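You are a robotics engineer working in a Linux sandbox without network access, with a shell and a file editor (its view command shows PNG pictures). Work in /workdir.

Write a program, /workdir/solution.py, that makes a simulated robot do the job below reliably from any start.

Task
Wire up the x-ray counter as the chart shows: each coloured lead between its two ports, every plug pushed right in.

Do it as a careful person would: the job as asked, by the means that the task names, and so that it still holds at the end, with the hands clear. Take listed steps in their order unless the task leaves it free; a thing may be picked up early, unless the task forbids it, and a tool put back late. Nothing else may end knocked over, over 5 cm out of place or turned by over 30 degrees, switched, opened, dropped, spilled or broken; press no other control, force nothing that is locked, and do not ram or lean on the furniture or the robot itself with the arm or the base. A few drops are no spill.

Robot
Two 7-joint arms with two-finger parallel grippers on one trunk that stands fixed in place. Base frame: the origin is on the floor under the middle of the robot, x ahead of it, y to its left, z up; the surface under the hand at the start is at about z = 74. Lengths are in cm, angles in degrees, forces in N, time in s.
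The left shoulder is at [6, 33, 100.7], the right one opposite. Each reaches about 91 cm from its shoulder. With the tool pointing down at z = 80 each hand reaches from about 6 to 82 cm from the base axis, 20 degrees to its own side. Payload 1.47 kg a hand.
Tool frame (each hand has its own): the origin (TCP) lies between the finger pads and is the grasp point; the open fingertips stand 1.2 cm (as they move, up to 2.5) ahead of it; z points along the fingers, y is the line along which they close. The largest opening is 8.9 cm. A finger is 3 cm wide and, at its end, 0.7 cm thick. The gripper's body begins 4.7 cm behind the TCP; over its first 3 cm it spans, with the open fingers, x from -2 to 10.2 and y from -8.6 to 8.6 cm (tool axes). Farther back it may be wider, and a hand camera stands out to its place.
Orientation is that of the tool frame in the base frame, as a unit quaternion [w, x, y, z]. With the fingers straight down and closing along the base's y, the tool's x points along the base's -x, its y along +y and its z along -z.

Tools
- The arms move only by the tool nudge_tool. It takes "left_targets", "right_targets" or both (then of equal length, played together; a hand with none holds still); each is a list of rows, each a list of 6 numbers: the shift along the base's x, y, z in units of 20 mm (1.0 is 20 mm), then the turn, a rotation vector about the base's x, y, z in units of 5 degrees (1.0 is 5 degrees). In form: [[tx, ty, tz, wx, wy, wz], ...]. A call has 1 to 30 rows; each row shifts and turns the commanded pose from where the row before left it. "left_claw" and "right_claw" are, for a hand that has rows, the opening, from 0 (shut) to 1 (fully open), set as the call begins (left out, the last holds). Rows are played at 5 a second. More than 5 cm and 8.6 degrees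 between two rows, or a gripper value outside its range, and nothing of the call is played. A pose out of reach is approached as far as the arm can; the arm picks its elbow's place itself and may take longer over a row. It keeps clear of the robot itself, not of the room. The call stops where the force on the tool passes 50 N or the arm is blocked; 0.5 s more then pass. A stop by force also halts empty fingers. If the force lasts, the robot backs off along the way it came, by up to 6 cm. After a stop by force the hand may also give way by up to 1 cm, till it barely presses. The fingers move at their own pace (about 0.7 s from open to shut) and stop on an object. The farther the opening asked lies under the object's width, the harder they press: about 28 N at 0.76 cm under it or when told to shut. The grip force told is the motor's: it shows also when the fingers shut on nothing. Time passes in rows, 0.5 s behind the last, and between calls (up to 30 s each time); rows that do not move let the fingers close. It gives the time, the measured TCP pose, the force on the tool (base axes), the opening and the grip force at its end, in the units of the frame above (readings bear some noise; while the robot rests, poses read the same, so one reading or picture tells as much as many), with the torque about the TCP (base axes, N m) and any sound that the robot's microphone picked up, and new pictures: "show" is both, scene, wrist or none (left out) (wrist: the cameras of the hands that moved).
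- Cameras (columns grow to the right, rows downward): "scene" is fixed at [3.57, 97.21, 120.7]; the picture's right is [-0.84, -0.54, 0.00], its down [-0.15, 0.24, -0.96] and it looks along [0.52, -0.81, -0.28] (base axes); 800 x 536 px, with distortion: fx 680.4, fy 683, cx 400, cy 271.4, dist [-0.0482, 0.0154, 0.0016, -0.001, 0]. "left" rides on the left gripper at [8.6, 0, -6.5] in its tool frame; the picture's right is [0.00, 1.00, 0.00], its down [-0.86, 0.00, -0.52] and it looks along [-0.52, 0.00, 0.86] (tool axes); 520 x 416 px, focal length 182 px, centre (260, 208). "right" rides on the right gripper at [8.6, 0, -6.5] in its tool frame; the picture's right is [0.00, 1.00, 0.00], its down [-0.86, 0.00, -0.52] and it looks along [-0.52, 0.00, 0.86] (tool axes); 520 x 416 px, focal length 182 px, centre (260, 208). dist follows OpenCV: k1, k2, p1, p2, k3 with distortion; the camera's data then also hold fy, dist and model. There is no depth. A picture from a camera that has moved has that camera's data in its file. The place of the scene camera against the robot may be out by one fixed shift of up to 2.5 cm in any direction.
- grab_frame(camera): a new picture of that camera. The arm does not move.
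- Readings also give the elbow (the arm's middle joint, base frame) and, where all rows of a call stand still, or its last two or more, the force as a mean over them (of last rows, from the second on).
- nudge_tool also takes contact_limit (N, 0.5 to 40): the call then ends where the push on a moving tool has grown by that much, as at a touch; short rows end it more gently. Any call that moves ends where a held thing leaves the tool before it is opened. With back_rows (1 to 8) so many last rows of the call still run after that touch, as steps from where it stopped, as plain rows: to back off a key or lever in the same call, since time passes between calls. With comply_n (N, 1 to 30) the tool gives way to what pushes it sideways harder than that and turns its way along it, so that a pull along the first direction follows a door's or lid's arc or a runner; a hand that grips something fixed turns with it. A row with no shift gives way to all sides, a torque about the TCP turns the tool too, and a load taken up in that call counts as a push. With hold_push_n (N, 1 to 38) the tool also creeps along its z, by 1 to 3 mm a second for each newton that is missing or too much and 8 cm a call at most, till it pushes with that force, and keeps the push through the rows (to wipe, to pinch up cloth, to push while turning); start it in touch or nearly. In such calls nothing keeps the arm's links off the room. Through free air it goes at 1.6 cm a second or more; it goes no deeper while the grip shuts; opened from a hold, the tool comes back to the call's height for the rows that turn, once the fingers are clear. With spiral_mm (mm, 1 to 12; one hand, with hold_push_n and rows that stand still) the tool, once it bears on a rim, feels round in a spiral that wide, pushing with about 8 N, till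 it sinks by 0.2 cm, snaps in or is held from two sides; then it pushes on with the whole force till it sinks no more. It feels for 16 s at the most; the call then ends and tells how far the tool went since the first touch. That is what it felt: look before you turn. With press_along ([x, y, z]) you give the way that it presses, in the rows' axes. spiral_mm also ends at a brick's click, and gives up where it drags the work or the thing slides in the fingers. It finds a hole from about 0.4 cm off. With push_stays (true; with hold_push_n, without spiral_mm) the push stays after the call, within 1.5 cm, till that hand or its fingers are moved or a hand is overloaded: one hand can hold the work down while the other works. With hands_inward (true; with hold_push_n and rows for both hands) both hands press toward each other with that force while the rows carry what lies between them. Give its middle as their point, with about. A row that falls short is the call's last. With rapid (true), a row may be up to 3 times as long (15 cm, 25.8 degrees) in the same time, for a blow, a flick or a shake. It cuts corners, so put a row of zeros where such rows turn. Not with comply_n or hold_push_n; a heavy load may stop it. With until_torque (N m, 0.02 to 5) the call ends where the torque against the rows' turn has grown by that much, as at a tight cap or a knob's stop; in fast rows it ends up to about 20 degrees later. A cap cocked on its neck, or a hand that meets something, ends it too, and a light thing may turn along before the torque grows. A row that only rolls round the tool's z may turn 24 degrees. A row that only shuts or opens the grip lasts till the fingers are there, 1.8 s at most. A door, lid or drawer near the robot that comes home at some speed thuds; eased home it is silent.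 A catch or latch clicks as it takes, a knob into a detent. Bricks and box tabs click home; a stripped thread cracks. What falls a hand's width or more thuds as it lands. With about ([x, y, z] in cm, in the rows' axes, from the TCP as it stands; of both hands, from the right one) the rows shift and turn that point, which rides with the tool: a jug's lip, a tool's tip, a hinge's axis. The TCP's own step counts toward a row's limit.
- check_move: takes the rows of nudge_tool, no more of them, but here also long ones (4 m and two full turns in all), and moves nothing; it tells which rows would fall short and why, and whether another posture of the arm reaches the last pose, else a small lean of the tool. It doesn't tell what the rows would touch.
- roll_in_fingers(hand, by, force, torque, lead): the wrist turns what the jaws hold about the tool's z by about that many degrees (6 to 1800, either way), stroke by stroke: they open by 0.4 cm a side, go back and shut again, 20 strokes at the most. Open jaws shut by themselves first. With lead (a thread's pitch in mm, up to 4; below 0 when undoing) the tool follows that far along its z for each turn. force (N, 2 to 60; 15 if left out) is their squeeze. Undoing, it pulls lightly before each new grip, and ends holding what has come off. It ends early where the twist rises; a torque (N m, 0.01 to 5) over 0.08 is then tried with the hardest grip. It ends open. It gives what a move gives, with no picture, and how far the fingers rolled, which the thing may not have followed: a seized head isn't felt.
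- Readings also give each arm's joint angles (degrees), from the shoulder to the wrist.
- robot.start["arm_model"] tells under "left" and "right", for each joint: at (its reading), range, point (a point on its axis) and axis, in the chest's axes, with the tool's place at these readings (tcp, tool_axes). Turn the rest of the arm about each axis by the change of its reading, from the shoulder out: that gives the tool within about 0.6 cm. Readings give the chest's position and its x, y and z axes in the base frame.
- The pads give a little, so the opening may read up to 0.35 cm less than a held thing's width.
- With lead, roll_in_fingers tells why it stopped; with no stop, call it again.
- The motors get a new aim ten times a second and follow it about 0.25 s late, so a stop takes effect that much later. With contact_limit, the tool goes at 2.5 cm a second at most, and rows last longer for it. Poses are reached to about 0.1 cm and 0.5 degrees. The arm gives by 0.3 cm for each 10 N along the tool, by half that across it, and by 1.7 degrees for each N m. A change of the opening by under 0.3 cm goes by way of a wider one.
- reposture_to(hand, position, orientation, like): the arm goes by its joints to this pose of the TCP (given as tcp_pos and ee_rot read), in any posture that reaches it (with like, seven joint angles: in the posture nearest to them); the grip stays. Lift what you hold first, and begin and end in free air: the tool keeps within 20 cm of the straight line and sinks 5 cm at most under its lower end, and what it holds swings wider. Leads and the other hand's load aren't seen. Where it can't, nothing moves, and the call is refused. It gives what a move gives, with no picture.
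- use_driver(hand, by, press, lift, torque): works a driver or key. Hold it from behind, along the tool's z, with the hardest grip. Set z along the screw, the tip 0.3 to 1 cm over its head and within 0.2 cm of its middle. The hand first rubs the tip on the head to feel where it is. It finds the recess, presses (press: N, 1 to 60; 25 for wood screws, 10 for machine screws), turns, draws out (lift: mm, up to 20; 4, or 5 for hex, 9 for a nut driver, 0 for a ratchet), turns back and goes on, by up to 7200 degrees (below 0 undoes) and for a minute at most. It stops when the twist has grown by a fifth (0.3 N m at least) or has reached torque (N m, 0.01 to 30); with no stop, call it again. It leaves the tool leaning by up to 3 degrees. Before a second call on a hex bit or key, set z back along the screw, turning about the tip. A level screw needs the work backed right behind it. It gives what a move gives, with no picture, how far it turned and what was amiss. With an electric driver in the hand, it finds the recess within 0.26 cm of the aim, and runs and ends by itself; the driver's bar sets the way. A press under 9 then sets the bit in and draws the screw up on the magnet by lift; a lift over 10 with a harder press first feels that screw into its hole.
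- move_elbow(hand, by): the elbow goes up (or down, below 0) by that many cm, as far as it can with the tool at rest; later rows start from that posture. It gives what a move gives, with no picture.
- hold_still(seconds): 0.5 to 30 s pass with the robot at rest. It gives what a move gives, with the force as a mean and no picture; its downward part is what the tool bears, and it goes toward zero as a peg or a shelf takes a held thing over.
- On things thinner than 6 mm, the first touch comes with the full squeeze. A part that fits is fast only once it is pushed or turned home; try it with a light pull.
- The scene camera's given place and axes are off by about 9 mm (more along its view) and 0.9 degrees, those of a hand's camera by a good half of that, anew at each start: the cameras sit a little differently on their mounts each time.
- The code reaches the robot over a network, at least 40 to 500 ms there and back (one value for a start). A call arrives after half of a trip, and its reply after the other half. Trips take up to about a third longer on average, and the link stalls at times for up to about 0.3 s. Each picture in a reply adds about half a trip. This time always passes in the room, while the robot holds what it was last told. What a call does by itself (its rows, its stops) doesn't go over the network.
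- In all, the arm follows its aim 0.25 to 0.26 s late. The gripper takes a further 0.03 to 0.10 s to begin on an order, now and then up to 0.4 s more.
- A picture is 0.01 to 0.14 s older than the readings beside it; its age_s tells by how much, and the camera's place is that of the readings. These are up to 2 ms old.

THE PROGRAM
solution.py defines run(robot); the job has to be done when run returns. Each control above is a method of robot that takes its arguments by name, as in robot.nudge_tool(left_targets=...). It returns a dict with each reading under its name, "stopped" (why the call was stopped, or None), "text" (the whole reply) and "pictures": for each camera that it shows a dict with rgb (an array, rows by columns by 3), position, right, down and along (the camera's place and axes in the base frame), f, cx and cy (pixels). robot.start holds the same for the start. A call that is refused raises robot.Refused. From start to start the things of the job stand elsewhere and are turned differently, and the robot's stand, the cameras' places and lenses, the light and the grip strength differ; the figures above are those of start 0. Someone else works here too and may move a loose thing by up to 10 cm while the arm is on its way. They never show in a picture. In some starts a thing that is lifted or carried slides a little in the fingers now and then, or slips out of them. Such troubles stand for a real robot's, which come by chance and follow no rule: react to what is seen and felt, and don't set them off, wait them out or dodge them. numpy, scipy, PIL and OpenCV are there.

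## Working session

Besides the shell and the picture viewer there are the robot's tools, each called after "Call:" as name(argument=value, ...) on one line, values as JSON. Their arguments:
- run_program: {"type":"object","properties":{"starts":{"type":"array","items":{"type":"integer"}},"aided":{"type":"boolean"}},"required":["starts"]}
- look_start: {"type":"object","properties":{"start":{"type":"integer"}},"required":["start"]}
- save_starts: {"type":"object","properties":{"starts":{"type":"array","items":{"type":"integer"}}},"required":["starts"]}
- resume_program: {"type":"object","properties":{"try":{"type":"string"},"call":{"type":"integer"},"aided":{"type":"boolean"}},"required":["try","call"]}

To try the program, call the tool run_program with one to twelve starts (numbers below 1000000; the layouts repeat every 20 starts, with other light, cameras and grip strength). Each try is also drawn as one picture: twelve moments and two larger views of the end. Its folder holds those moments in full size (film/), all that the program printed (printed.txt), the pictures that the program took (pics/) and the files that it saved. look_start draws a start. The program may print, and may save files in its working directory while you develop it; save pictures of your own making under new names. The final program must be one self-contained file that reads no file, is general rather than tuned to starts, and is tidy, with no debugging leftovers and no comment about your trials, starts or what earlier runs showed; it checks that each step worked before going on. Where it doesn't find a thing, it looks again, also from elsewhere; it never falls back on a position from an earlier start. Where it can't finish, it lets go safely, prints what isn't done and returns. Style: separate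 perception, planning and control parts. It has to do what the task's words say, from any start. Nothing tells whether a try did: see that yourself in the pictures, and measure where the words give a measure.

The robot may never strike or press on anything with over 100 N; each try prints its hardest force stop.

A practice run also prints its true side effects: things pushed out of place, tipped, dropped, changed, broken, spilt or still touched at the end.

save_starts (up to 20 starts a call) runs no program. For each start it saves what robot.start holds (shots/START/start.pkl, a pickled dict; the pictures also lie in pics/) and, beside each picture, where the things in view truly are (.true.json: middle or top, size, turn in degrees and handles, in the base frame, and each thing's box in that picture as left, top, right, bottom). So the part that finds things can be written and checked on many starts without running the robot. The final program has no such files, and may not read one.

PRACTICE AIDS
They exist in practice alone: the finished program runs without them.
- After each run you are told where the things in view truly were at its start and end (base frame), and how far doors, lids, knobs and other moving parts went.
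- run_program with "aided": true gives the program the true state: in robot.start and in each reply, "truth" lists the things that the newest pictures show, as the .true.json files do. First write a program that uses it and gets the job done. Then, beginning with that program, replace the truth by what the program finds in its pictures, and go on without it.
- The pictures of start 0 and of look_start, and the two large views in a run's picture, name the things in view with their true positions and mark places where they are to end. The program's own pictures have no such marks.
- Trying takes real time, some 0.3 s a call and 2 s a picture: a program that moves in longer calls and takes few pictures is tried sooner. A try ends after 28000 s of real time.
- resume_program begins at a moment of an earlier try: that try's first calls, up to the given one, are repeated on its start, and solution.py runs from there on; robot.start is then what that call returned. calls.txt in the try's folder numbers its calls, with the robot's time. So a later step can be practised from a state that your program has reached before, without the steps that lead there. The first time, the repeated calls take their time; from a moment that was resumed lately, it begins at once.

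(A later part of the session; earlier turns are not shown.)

```bash
cd /workdir; grep -n "blocked" runs/009_start6/log.txt | head -1; sed -n '1,150p' runs/009_start6/log.txt | cut -c1-200
```

```text
146:   72 t 204.7 r n16 p[-25.69 -28.75  11.35] a[-89.    0.5   0.6] F[ 0.1 -0.2 -0.7] w2.49 g0 ey-50  PIC 072 ['the right forearm leant on something, up to 16 N', 'stopped in row 2 (right hand): the arm was blocked; the commanded pose is now the measured one']
    1 t   4.3 l n 9 p[-15.03  43.78  23.23] a[29.5  0.2 -0.1] F[-0.2  0.6 -0.2] w2.52 g0 ey51   
    2 t   8.1 r n 8 p[-10.31   0.42  21.09] a[ 0. 22.  0.] F[ 0.3  0.3 -0.1] w2.49 g0 ey-40  PIC 002 
# find_unit 7 [-0.02  0.49  0.  ] -0.3
# find_unit 2 [-0.02 -0.32  0.  ] -0.1
    3 t  10.5 r n 8 p[-7.96  0.96 13.2 ] a[ 14.9  39.  -20.1] F[ 0.  -0.  -0.3] w2.49 g0 ey-33  PIC 003 
# calibrate right [ 0.    0.23  0.02 -0.22 -0.08 -0.11] miss 0.02 [44.48 -7.05 74.8 ] -0.13 n 9
    4 t  13.9 r n12 p[-8.37  0.72 14.44] a[-30.4  33.9  20.2] F[0.3 0.1 0. ] w2.49 g0 ey-34  PIC 004 
# calibrate right [ 0.01  0.24  0.05 -0.19 -0.04 -0.11] miss 0.03 [44.5  -7.02 74.79] -0.14 n 7
    5 t  16.7 r n10 p[-5.25  0.21 20.6 ] a[-0.4  8.  -0.2] F[ 0.2 -0.2 -0.1] w2.49 g0 ey-35  PIC 005 
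# calibrate right [ 0.03  0.24  0.05 -0.2  -0.08 -0.1 ] miss 0.03 [44.5  -7.02 74.79] -0.14 n 7
    6 t  19.6 r n10 p[-14.82 -26.21  22.91] a[-29.9  -0.    0. ] F[-0.6 -0.3 -0. ] w2.49 g0 ey-47   
    7 t  23.6 l n11 p[-10.56  13.29  20.99] a[-0.2 22.  -0.2] F[ 0.  -0.8  0. ] w2.52 g0 ey33  PIC 007 
# find_unit 7 [-0.15  0.17  0.  ] -0.2
# find_unit 2 [ 0.02 -0.34  0.  ] -0.1
    8 t  26.1 l n 8 p[-7.65 11.6  13.35] a[-15.2  38.7  20.1] F[-0.1 -0.4 -0.3] w2.52 g0 ey25  PIC 008 
# calibrate left [ 0.28  0.28  0.25 -0.01  0.2  -0.12] miss 0.02 [44.52 -7.11 74.65] -0.04 n 9
    9 t  29.3 l n12 p[-8.72 12.14 14.64] a[ 29.6  34.2 -19.9] F[-0.1  0.   0. ] w2.52 g0 ey25  PIC 009 
# calibrate left [ 0.45  0.43  0.1   0.12  0.07 -0.11] miss 0.05 [44.42 -7.01 74.83] -0.12 n 7
   10 t  32.1 l n10 p[-4.95 12.69 20.65] a[0. 8. 0.] F[0.2 0.3 0.1] w2.52 g0 ey31  PIC 010 
# calibrate left [ 0.46  0.46  0.08  0.16  0.07 -0.13] miss 0.04 [44.4  -7.01 74.86] -0.07 n 8
# read_chart {'red': ['DETECTOR HV', 'HV SUPPLY OUT'], 'green': ['DETECTOR SIGNAL', 'AMPLIFIER IN'], 'blue': ['ANALYSER IN', 'AMPLIFIER OUT'], 'yellow': ['ANALYSER OUT', 'COUNTER IN']}
   11 t  37.4 l n12 p[ 6.72 37.19 38.2 ] a[12.  41.9 -0.1] F[0.  0.3 0.1] w2.52 g0 ey32  PIC 011 
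# read_chart {'red': ['DETECTOR HV', 'HV SUPPLY OUT'], 'green': ['DETECTOR SIGNAL', 'AMPLIFIER IN'], 'blue': ['ANALYSER IN', 'AMPLIFIER OUT'], 'yellow': ['ANALYSER OUT', 'COUNTER IN']}
===== search 
   12 t  41.4 l n11 p[-6.54 19.78 20.87] a[-0.5 -9.9 -0. ] F[ 0.  -0.1 -0.7] w2.52 g0 ey32  PIC 012 
# find_loose_plugs red (-9.70,-5.84,0.70) y-90 p0.0; (-9.76,37.77,0.70) y90 p0.0
# find_loose_plugs green (-17.18,40.25,0.70) y91 p0.0
# find_loose_plugs blue (-5.98,-16.81,0.70) y-90 p0.0; (-6.05,22.74,0.70) y90 p0.0
# find_loose_plugs yellow (-13.40,-13.87,0.70) y-90 p0.0; (-13.43,25.76,0.70) y90 p0.0
   13 t  48.4 l n 9 p[-6.65 41.92 21.25] a[ 0.2 -9.9  0.2] F[0.2 0.6 0.1] w2.52 g0 ey37  PIC 013 
# find_loose_plugs red (-9.79,37.77,0.70) y90 p0.0
# find_loose_plugs green (-17.20,40.26,0.70) y90 p0.0
# find_loose_plugs blue (-6.05,22.68,0.70) y90 p0.0
# find_loose_plugs yellow (-13.49,25.73,0.70) y90 p0.0
   14 t  52.1 l n 7 p[-15.14  44.09  22.97] a[30.  -0.2  0.1] F[-0.6 -0.  -0.1] w2.52 g0 ey37   
   15 t  54.7 r n10 p[-6.48 -1.76 21.28] a[ -0.4 -10.    0.2] F[0.4 0.1 0. ] w2.49 g0 ey-32  PIC 015 
# find_loose_plugs red (-9.78,37.71,0.70) y89 p0.0; (-9.74,-5.73,0.70) y-90 p0.0
# find_loose_plugs green (-17.14,-22.25,0.70) y-90 p0.0
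# find_loose_plugs blue (-6.04,-16.70,0.70) y-90 p0.0; (-6.09,22.71,0.70) y90 p0.0
# find_loose_plugs yellow (-13.43,-13.75,0.70) y-90 p0.0; (-13.47,25.76,0.70) y90 p0.0
===== drag red left 17.0
   16 t  60.0 r n 9 p[-15.35 -26.22  22.84] a[-30.3  -0.1  -0.1] F[-0.4 -0.8 -0.1] w2.49 g0 ey-37   
   17 t  63.0 l n12 p[-11.28  44.76  11.43] a[89.  -0.   0.2] F[-0.   0.  -0.1] w2.52 g0 ey33  PIC 017 
# find_loose_plugs red (-9.78,37.80,0.70) y90 p0.0
   18 t  65.5 l n 6 p[-20.73  44.74  11.28] a[90.1  0.2 -0.4] F[-0.5  0.4 -0.2] w2.52 g0 ey29  PIC 018 
# fit_plug red flat=False (-9.79,37.78,0.78) y90 p0.1 [0.94 0.95] T[ 0.05  0.01 -0.14] tilt 90
# fit_plug red flat=True (-9.76,37.78,0.70) y90 p0.0 [0.93 0.94] T[ 0.01  0.02 -0.06] tilt 90
# plan_grasp open 2.5 sb 2.60 h 2.20 tilt 16.0 bite 0.63 roll 0 cost -2.89
   19 t  69.7 l n10 p[-9.88 34.97  5.84] a[90.1 15.8  0.1] F[ 0.1 -0.1 -0.5] w2.52 g0 ey30  PIC 019 
# fit_plug red flat=False (-9.77,37.78,0.72) y90 p-0.6 [0.94 0.94 0.94] T[ 0.02  0.02 -0.09] tilt 90
# fit_plug red flat=True (-9.76,37.78,0.70) y90 p0.0 [0.94 0.94 0.94] T[ 0.01  0.02 -0.06] tilt 90
# plan_grasp open 2.5 sb 2.60 h 2.20 tilt 16.0 bite 0.63 roll 0 cost -2.89
   20 t  72.9 l n 4 p[-9.83 35.18  4.25] a[90.  16.  -0.3] F[ 0.5  0.3 -0.2] w2.52 g0 ey30   
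   21 t  74.9 l n 7 p[-9.62 35.29  2.94] a[90.1 15.8  0.3] F[0. 0. 0.] w2.52 g0 ey31 {'contact_limit': 4.0}  
   22 t  76.1 l n 2 p[-9.62 35.29  2.93] a[90.1 15.8  0.3] F[ 0.  -0.2 -0.2] w1.38 g28 ey31   
   23 t  77.5 l n 4 p[-9.77 35.21  4.87] a[90.2 16.5  0.1] F[-0.3 -0.4 -0.1] w1.38 g28 ey31   
   24 t  79.4 l n 5 p[-9.78 35.24 10.44] a[89.7 16.4 -0.1] F[-0.3 -0.4  0.6] w1.38 g28 ey30   
   25 t  82.7 l n13 p[-9.85 52.35  3.66] a[90.3 15.8  0.1] F[ 0.4  0.1 -0.6] w1.38 g28 ey33   
   26 t  84.7 l n 8 p[-9.62 52.14  2.13] a[90.2 15.8 -0. ] F[0.1 0.  0.8] w1.38 g28 ey34 {'contact_limit': 3.0}  ['stopped in row 7 (left hand): TOUCH']
   27 t  85.9 l n 2 p[-9.62 52.14  2.13] a[90.2 15.8 -0. ] F[0.2 0.1 0.1] w2.47 g0 ey34   
   28 t  88.0 l n 7 p[-9.61 52.09 10.37] a[90.2 15.8 -0. ] F[-0.2 -0.2 -0.2] w2.47 g0 ey31   
   29 t  91.8 l n16 p[-6.62 29.23 21.18] a[-0.2 -9.8  0.2] F[-0.  -0.   0.2] w2.47 g0 ey35  PIC 029 
# find_loose_plugs red (-8.80,11.19,0.70) y-84 p0.0; (-9.18,54.72,-0.10) y85 p0.0
# find_loose_plugs green (-17.17,40.27,0.70) y90 p0.0
# find_loose_plugs blue (-6.02,22.75,0.70) y89 p0.0
# find_loose_plugs yellow (-13.45,25.78,0.70) y90 p0.0
===== connect yellow ANALYSER OUT left y25.8
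   30 t  97.6 l n16 p[-15.3   32.74  11.55] a[90.3 -0.3 -0.2] F[ 0.1 -0.  -0.1] w2.47 g0 ey33  PIC 030 
# find_loose_plugs yellow (-13.44,25.81,0.70) y90 p0.0
   31 t 100.0 l n 6 p[-24.51  32.72  11.25] a[89.7  0.2  0. ] F[-0.7 -0.7 -0.8] w2.47 g0 ey35  PIC 031 
# fit_plug yellow flat=False (-13.44,25.79,0.72) y90 p0.3 [0.95 0.95] T[ 0.01  0.   -0.07] tilt 90
# fit_plug yellow flat=True (-13.43,25.79,0.70) y90 p0.0 [0.95 0.95] T[-0.    0.01 -0.06] tilt 90
# plan_grasp open 2.5 sb 2.60 h 2.20 tilt 16.0 bite 0.63 roll 0 cost -2.89
   32 t 103.4 l n10 p[-13.37  23.16   5.82] a[90.2 16.  -0.3] F[ 0.1 -0.1 -0.5] w2.47 g0 ey26  PIC 032 
# fit_plug yellow flat=False (-13.43,25.79,0.71) y90 p0.4 [0.95 0.95 0.93] T[-0.01  0.01 -0.06] tilt 90
# fit_plug yellow flat=True (-13.43,25.79,0.70) y90 p0.0 [0.95 0.95 0.93] T[-0.    0.01 -0.06] tilt 90
# plan_grasp open 2.5 sb 2.60 h 2.20 tilt 16.0 bite 0.63 roll 0 cost -2.89
   33 t 105.5 l n 4 p[-13.44  23.22   4.21] a[90.2 15.9  0.4] F[ 0.3  0.  -0.3] w2.47 g0 ey26   
   34 t 107.5 l n 7 p[-13.48  23.13   2.94] a[89.8 16.  -0.1] F[ 0.  -0.2  0.2] w2.47 g0 ey26 {'contact_limit': 4.0}  
   35 t 108.7 l n 2 p[-13.48  23.14   2.93] a[89.8 16.  -0.1] F[0.  0.2 0.1] w1.40 g28 ey26   
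   36 t 110.1 l n 4 p[-13.39  23.17   4.86] a[89.8 16.  -0.1] F[-0.2 -0.1 -0.3] w1.40 g28 ey26   
   37 t 111.8 l n 5 p[-13.28  23.1   10.34] a[89.8 16.  -0.1] F[-0.2  0.1  0.3] w1.40 g28 ey26   
   38 t 117.0 l n23 p[-5.7   2.28  7.63] a[ 0.2 16.  -0.1] F[ 0.3 -0.2 -0.2] w1.40 g28 ey30  PIC 038 
        truth-believed [ 0.05  0.02 -0.06] tilt 90 believed pitch -0.0
# sits_as_gripped True d 0.00 0.04 -0.7 px -0.2 agree 0.96
# port_shift ANALYSER OUT [0.02 0.01 0.  ]
   39 t 118.7 l n 4 p[-4.36  2.25  7.07] a[-0.2 15.9 -0.1] F[ 0.1  0.4 -0.1] w1.40 g28 ey30   
   40 t 119.9 l n 3 p[-4.14  1.97  7.26] a[ 0.2 16.4  0.1] F[ 0.2 -0.2 -0. ] w1.40 g28 ey29   
   41 t 121.1 l n 3 p[-4.22  2.18  7.18] a[-0.4 16.  -0.1] F[ 0.1  0.1 -0.4] w1.40 g28 ey30   
   42 t 123.7 l n13 p[-3.27  2.24  7.11] a[-0.5 15.7 -0.3] F[ 0.1 -2.9 -0.9] w1.40 g28 ey30 {'contact_limit': 4.0}  ['stopped in row 10 (left hand): TOUCH']
   43 t 126.7 l n12 p[-2.54  2.15  7.28] a[-0.8 14.5  0.4] F[-15.6   0.4  -0.8] w1.40 g28 ey30 {'hold_push_n': 20.0}  ['heard: snap']
   44 t 128.2 l n 5 p[-2.56  2.16  7.27] a[-0.4 15.1 -0.2] F[-8.7 -2.6 -2.2] w1.40 g27 ey30   
   45 t 129.8 l n 5 p[-2.58  2.17  7.27] a[-0.3 15.6 -0.3] F[-2.6 -3.8 -2.4] w1.40 g28 ey30   
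   46 t 131.4 l n 2 p[-2.58  2.17  7.27] a[-0.3 15.6 -0.3] F[ 0.2  0.2 -0.3] w2.50 g0 ey30   
   47 t 133.2 l n 6 p[-3.4   2.29 10.3 ] a[-0.2 15.7  0.1] F[0.3 0.2 0.2] w2.50 g0 ey30   
   48 t 135.2 l n 7 p[-6.35  9.69 21.35] a[  0.  -10.1  -0.1] F[-0.6  0.4  0.4] w2.50 g0 ey38  PIC 048 
# plug_gap yellow y2 gap -0.01 agree 0.90 T[ 0.07  0.05 -0.06] tilt 90
# find_loose_plugs red (-7.65,11.37,0.70) y-79 p0.0
# find_loose_plugs green (-17.14,-22.33,0.70) y-90 p0.0; (-17.16,40.23,0.70) y90 p0.0
# find_loose_plugs blue (-6.03,-16.80,0.70) y-90 p0.0; (-6.04,22.73,0.70) y90 p0.0
# find_loose_plugs yellow (-12.03,-13.46,0.70) y-86 p0.0
===== connect blue ANALYSER IN left y22.7
   49 t 141.4 l n16 p[-8.06 29.63 11.2 ] a[89.7  0.1  0.1] F[0.1 0.4 0. ] w2.50 g0 ey46  PIC 049 
# find_loose_plugs blue (-6.07,22.77,0.70) y90 p0.0
   50 t 143.9 l n 6 p[-17.03  29.65  11.32] a[89.6  0.1  0.1] F[-0.2  0.1 -0.2] w2.50 g0 ey52  PIC 050 
# fit_plug blue flat=False (-6.08,22.77,0.75) y90 p0.4 [0.93 0.94] T[ 0.02  0.02 -0.1 ] tilt 90
# fit_plug blue flat=True (-6.06,22.77,0.70) y90 p0.0 [0.93 0.94] T[ 0.01  0.03 -0.06] tilt 90
# plan_grasp open 2.0 sb 2.60 h 2.35 tilt 16.0 bite 0.48 roll -5 cost -2.15
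   51 t 147.4 l n10 p[-6.72 20.3   6.05] a[90.2 16.  -5.2] F[-0.2 -0.  -0.3] w1.95 g0 ey28  PIC 051 
# fit_plug blue flat=False (-6.06,22.76,0.69) y90 p-0.7 [0.93 0.94 0.92] T[ 0.01  0.03 -0.07] tilt 90
# fit_plug blue flat=True (-6.06,22.76,0.70) y90 p0.0 [0.93 0.94 0.92] T[ 0.01  0.03 -0.06] tilt 90
# plan_grasp open 2.0 sb 2.60 h 2.35 tilt 16.0 bite 0.48 roll -5 cost -2.15
   52 t 149.6 l n 4 p[-6.2  20.17  4.31] a[89.8 16.  -5.1] F[-0.1  0.2  0.1] w1.95 g0 ey25   
   53 t 150.8 l n 3 p[-6.41 20.09  4.33] a[89.8 15.9 -4.6] F[0.  0.2 0. ] w1.95 g0 ey25   
   54 t 152.8 l n 7 p[-6.39 20.12  2.98] a[90.  16.  -5.2] F[ 0.2 -0.3 -0.4] w1.95 g0 ey24 {'contact_limit': 4.0}  
   55 t 153.9 l n 2 p[-6.39 20.12  2.98] a[90.  16.  -5.2] F[-0.1  0.1  0.2] w1.39 g28 ey24   
   56 t 155.5 l n 5 p[-6.26 20.21  4.96] a[89.8 16.  -5.1] F[-0.1 -0.1 -0.2] w1.39 g28 ey26   
   57 t 157.2 l n 5 p[-6.26 20.06 10.6 ] a[89.8 16.1 -5.2] F[-0.2  0.2 -0.1] w1.39 g28 ey32   
   58 t 163.1 l n26 p[-5.68  6.48  7.08] a[-0.2 16.   0.1] F[ 0.  -0.2 -0.4] w1.39 g28 ey24  PIC 058 
        truth-believed [-0.    0.01 -0.04] tilt 90 believed pitch -0.1
# sits_as_gripped True d 0.13 -0.01 1.2 px 0.4 agree 0.95
# port_shift ANALYSER IN [ 0.02 -0.02  0.  ]
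   59 t 164.6 l n 3 p[-4.16  6.39  7.38] a[-0.2 16.   0.1] F[ 0.1 -0.2 -0.2] w1.39 g28 ey23   
   60 t 165.8 l n 3 p[-4.3   6.37  7.26] a[-0.2 16.   0.1] F[ 0.1  0.  -0.3] w1.39 g28 ey23   
   61 t 168.4 l n14 p[-3.32  6.32  7.2 ] a[ 0.5 15.7  0.1] F[0.  3.1 0.1] w1.39 g28 ey22 {'contact_limit': 4.0}  ['stopped in row 10 (left hand): TOUCH']
   62 t 180.4 l n 5 p[-2.61  6.58  7.53] a[-1.2 13.7 -0.5] F[-7.5  1.6  0.5] w1.39 g28 ey22 {'hold_push_n': 10.0, 'spiral_mm': 6.0}  ['the left tool went since the first touch: [0.69, 0.3, 0.36]', 'he
   63 t 183.4 l n12 p[-2.32  6.45  7.45] a[-2.  12.2 -0. ] F[-17.6   0.8  -0.2] w1.36 g28 ey22 {'hold_push_n': 20.0}  
   64 t 185.0 l n 5 p[-2.36  6.47  7.42] a[-1.7 13.3 -0.4] F[-5.6 -1.7 -3. ] w1.36 g27 ey22   
   65 t 186.6 l n 5 p[-2.37  6.48  7.44] a[-1.7 13.6 -0.5] F[-1.6 -3.2 -4.3] w1.36 g28 ey22   
   66 t 188.2 l n 2 p[-2.37  6.48  7.44] a[-1.7 13.6 -0.6] F[-0.2 -0.2 -0.1] w2.46 g0 ey22   
   67 t 190.0 l n 6 p[-3.24  6.6  10.49] a[-1.2 13.6 -0.5] F[-0.4  0.2  0. ] w2.46 g0 ey25   
   68 t 192.0 l n 7 p[-6.48 11.61 21.52] a[-0.2 -9.9 -0. ] F[-0.2  0.2  0.4] w2.46 g0 ey31  PIC 068 
# plug_gap yellow y2 gap 0.01 agree 0.90 T[ 0.05  0.06 -0.06] tilt 90
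# find_loose_plugs red (-9.17,54.76,-0.10) y86 p0.0; (-7.62,11.41,0.70) y-79 p0.0
# find_loose_plugs green (-17.17,-22.32,0.70) y-91 p0.0; (-17.17,40.24,0.70) y90 p0.0
# find_loose_plugs blue (-3.09,-14.33,0.70) y-48 p0.0
# find_loose_plugs yellow (-12.13,-13.77,0.70) y-78 p0.0
===== connect green AMPLIFIER IN right y-22.3
   69 t 197.3 l n11 p[-15.05  44.07  22.56] a[30.1 -0.  -0.1] F[-0.3  0.4 -0.1] w2.46 g0 ey52   
   70 t 201.7 r n12 p[-19.27 -29.14  11.43] a[-90.8   0.   -0.2] F[-0.1  0.  -0.1] w2.49 g0 ey-29  PIC 070 
# find_loose_plugs green (-17.12,-22.32,0.70) y-90 p0.0
   71 t 203.7 r n 6 p[-25.82 -29.24  11.33] a[-90.3  -0.    0.3] F[ 0.7 -0.1  0.4] w2.49 g0 ey-49  PIC 071 ["right hand out of reach, approached as far as the arm can: row 3 (row 3: the arm would meet
!! pick_up HITCH the right hand fell short of its goal
!! connect HITCH the right hand fell short of its goal
===== recover 
   72 t 204.7 r n16 p[-25.69 -28.75  11.35] a[-89.    0.5   0.6] F[ 0.1 -0.2 -0.7] w2.49 g0 ey-50  PIC 072 ['the right forearm leant on something, up to 16 N', 'stopped in row 2 (right hand): the arm 
   73 t 205.8 r n 2 p[-25.68 -28.78  11.37] a[-89.    0.5   0.6] F[-0.2  0.1 -0.4] w2.49 g0 ey-50   
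===== search 
   74 t 206.7 r n16 p[-25.65 -28.64  11.33] a[-88.7   0.5   0.5] F[ 0.2 -0.2  0.7] w2.49 g0 ey-50  PIC 074 ['the right forearm leant on something, up to 21 N', 'stopped in row 2 (right hand): the arm 
!! search HITCH the right hand was stopped: stopped in row 2 (right hand): the arm was blocked (forearm on something outside); the commanded pose is now the measured one
```

View /workdir/runs/009_start6/film.png

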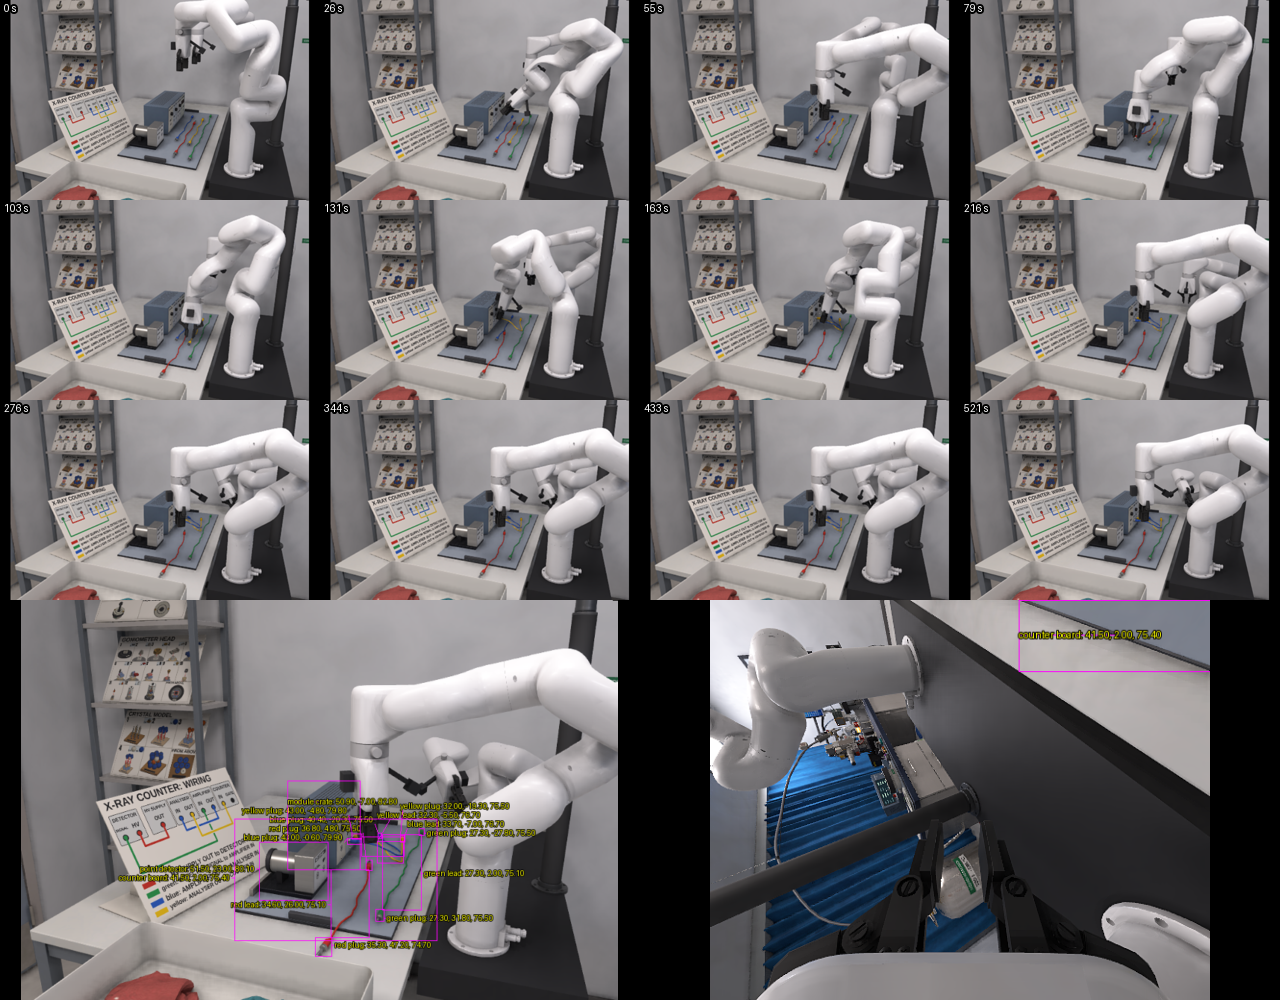

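```bash
cd /workdir && ls && wc -l src/* && cat src/a_geometry.py && cat dev/build.sh
```

```text
__pycache__
dev
pics
runs
shots
solution.py
src
start0
tmp
  237 src/a_geometry.py
  242 src/b_sockets.py
   51 src/c2_chart.py
  244 src/c_plugs.py
  320 src/d_plan.py
  544 src/e_control.py
 1638 total
"""Wires up the x-ray counter: each coloured lead between the two ports that the chart joins.

Lengths are in cm, angles in degrees, forces in N. The file has four parts: the sizes of the
equipment and some geometry, perception, planning, and control.
"""
import functools
import itertools
from collections import Counter
from dataclasses import dataclass, replace

import cv2
import numpy as np
from scipy import ndimage
from scipy.optimize import least_squares
from scipy.spatial import ConvexHull
from scipy.spatial.transform import Rotation

# ----------------------------------------------------------------------------------------------
# Equipment and geometry
# ----------------------------------------------------------------------------------------------

HANDS = ("left", "right")
COLOURS = ("red", "green", "blue", "yellow")

TABLE_Z = 74.0
BOARD_THICKNESS = 0.8

# Each unit has a frame at the middle of its front panel's foot: x into the panel, y to the left.
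# The ports are listed from left to right, as on the chart, with their unit and their y.
PORTS = {
    "DETECTOR SIGNAL": ("detector", 2.3),
    "DETECTOR HV": ("detector", -2.3),
    "HV SUPPLY OUT": ("crate", 12.75),
    "ANALYSER IN": ("crate", 6.35),
    "ANALYSER OUT": ("crate", 2.15),
    "AMPLIFIER IN": ("crate", -2.15),
    "AMPLIFIER OUT": ("crate", -6.35),
    "COUNTER IN": ("crate", -10.65),
    "COUNTER GATE": ("crate", -14.85),
}
PORT_HEIGHT = 5.0
BOARD_X, BOARD_Y = (-21.5, 15.5), (-28.0, 46.0)  # in the crate's frame
DETECTOR_Y = 30.0  # where on the board the search for the detector begins

# Boxes (x range, y range, z range) in each unit's frame: its housing first, then knobs, foot, handles.
SOLIDS = {
    "crate": [((0, 14), (-18, 18), (0, 16)),
              *(((-1.2, 0), (y - 1.1, y + 1.1), (9.9, 12.1)) for y in (12.75, 4.25, -4.25)),
              *(((-8.2, 2.2), (y - 0.8, y + 0.8), (0, 2.0)) for y in (44.5, -26.5))],
    "detector": [((0, 13), (-4.5, 4.5), (0, 10.6)), ((-1, 13), (-6, 6), (0, 1.0))],
}

# A plug has its origin on its axis at the shoulder, which meets the panel when it is right in.
PLUG_RADIUS = 0.7
COLLAR_END, BARREL_END, BOOT_END = 0.8, 2.8, 4.0  # distances behind the shoulder
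BOOT_RADII = (0.4, 0.28)
CABLE_RADIUS = 0.225
PIN_LENGTH = {"red": 3.0, "green": 1.0, "blue": 1.0, "yellow": 1.0}

UP = np.array([0.0, 0.0, 1.0])


def turn(axis, angle):
    return Rotation.from_euler(axis, angle, degrees=True).as_matrix()


def wrap(angle):
    return (angle + 180.0) % 360.0 - 180.0


def unit(vector):
    return vector / np.linalg.norm(vector, axis=-1, keepdims=True)


def bearing(vector):
    return float(np.degrees(np.arctan2(vector[1], vector[0])))


def attitude(yaw, pitch=0.0, roll=0.0):
    """Axes of a thing whose x points along `yaw`, nose up by `pitch`, rolled about the level."""
    return turn("z", yaw) @ turn("x", roll) @ turn("y", -pitch)


def tool_attitude(yaw, tilt=0.0, roll=0.0):
    """Fingers down and leaning toward `yaw` by `tilt`, with the hand camera behind them."""
    return attitude(yaw, tilt, roll) @ np.diag([-1.0, 1.0, -1.0])


@dataclass(frozen=True)
class Pose:
    """A frame: its origin and its axes (as columns) in the frame that holds it."""
    p: np.ndarray
    R: np.ndarray

    def to_outer(self, points):
        return np.asarray(points, float) @ self.R.T + self.p

    def to_local(self, points):
        return (np.asarray(points, float) - self.p) @ self.R

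    def __matmul__(self, other):
        return Pose(self.to_outer(other.p), self.R @ other.R)

    def inverse(self):
        return Pose(-self.p @ self.R, self.R.T)

    def shifted(self, shift):
        return Pose(self.p + shift, self.R)

    @property
    def axis(self):
        return self.R[:, 0]

    @property
    def yaw(self):
        return bearing(self.axis)

    @property
    def pitch(self):
        return float(np.degrees(np.arcsin(np.clip(self.axis[2], -1.0, 1.0))))


def level_pose(x, y, z, yaw):
    return Pose(np.array([x, y, z], float), turn("z", yaw))


def port_in_unit(port):
    return np.array([0.0, PORTS[port][1], PORT_HEIGHT])


def ports_of(name):
    return [port for port, (owner, _) in PORTS.items() if owner == name]


@dataclass
class Rig:
    """Where the crate and the detector stand."""
    units: dict

    @property
    def crate(self):
        return self.units["crate"]

    @property
    def board_z(self):
        return self.crate.p[2]

    def port(self, port):
        """The pose of a plug that is right in this port."""
        owner = self.units[PORTS[port][0]]
        return Pose(owner.to_outer(port_in_unit(port)), owner.R)

    def y_of(self, pose):
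        """How far to the left of the crate's middle the pose is."""
        return float(self.crate.to_local(pose.p)[1])

    def covers(self, point):
        """Whether the point lies within a unit's housing, seen from above."""
        for name, ((xs, ys, _), *_) in SOLIDS.items():
            x, y, _ = self.units[name].to_local(point)
            if xs[0] < x < xs[1] and ys[0] < y < ys[1]:
                return True
        return False

    def floor_z(self, point):
        x, y, _ = self.crate.to_local(point)
        on_board = BOARD_X[0] < x < BOARD_X[1] and BOARD_Y[0] < y < BOARD_Y[1]
        return self.board_z - (0.0 if on_board else BOARD_THICKNESS)


FINGER_TIP, FINGER_HALF_WIDTH, FINGER_THICKNESS = 2.5, 1.55, 0.7
FULL_OPENING = 8.87


def corners(xs, ys, zs):
    return np.array(list(itertools.product(xs, ys, zs)), float)


def finger_parts(opening):
    """Convex pieces of the two fingers in the tool's frame, each given by its corners."""
    inner = opening / 2
    knuckle = min(5.15 + inner, 8.6)
    tip = FINGER_TIP - 1.3 * max(0.0, (opening - 3.0) / (FULL_OPENING - 3.0)) ** 2
    width = (-FINGER_HALF_WIDTH, FINGER_HALF_WIDTH)
    one = [corners(width, (inner, inner + FINGER_THICKNESS), (tip - 4.0, tip)),
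           corners(width, (inner + FINGER_THICKNESS, inner + 1.3), (tip - 4.0, tip - 1.2)),
           np.vstack([corners((-0.9, 0.9), (inner + 0.5, inner + 2.4), (tip - 2.8,)),
                      corners((-0.9, 0.9), (1.0, knuckle), (-4.7,))])]
    return one + [part * [1, -1, 1] for part in one]


def body_parts():
    """Convex pieces of the gripper's body, its camera and the wrist, in the tool's frame."""
    ring = np.radians(np.arange(0, 360, 30))
    wrist = np.array([(6.0 * np.cos(a), 6.0 * np.sin(a), z) for a in ring for z in (-15.0, -24.0)])
    camera = [(x, y, z) for x, z in ((9.9, -6.7), (11.1, -8.7), (8.6, -10.2), (7.5, -8.2))
              for y in (-1.4, 1.4)]
    return [corners((-2.3, 2.3), (-5.1, 5.1), (-4.7, -8.0)),
            np.vstack([corners((-2.3, 2.3), (-5.1, 5.1), (-8.0,)),
                       corners((-3.4, 3.4), (-5.1, 5.1), (-14.0,))]),
            corners((-5.5, -3.3), (-1.7, 1.7), (-8.1, -11.8)), np.array(camera), wrist]


@dataclass(frozen=True)
class Grip:
    """How a plug sits in the fingers: the TCP's place behind its shoulder and over its axis."""
    setback: float
    height: float
    tilt: float

    @classmethod
    def between(cls, tool, plug):
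        """The grip that results when the fingers shut on the plug and bring it to their middle."""
        x, _, z = tool.to_local(plug.p)
        along = plug.axis @ tool.R
        tilt = np.arctan2(along[2], -along[0])
        return cls(float(z * np.sin(tilt) - x * np.cos(tilt)), float(z * np.cos(tilt) + x * np.sin(tilt)),
                   float(np.degrees(tilt)))

    @property
    def tool_in_plug(self):
        return Pose(np.array([-self.setback, 0.0, self.height]), tool_attitude(0.0, self.tilt))

    @property
    def plug_in_tool(self):
        return self.tool_in_plug.inverse()

    @property
    def bite(self):
        """How far the fingers' lowest corner reaches past the plug's axis."""
        tilt = np.radians(self.tilt)
        return FINGER_TIP * np.cos(tilt) + FINGER_HALF_WIDTH * abs(np.sin(tilt)) - self.height

    @property
    def suits_plugging(self):
        """Whether the grip is firm, and the hand stays off the panel with the plug right in."""
        return self.bite > 0.3 and self.tilt > 13.0 and 2.3 < self.setback < 3.0
#!/bin/sh
cd /workdir; cat src/a_geometry.py src/b_sockets.py src/c_plugs.py src/c2_chart.py src/d_plan.py src/e_control.py "$@" > solution.py; python -m py_compile solution.py
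```

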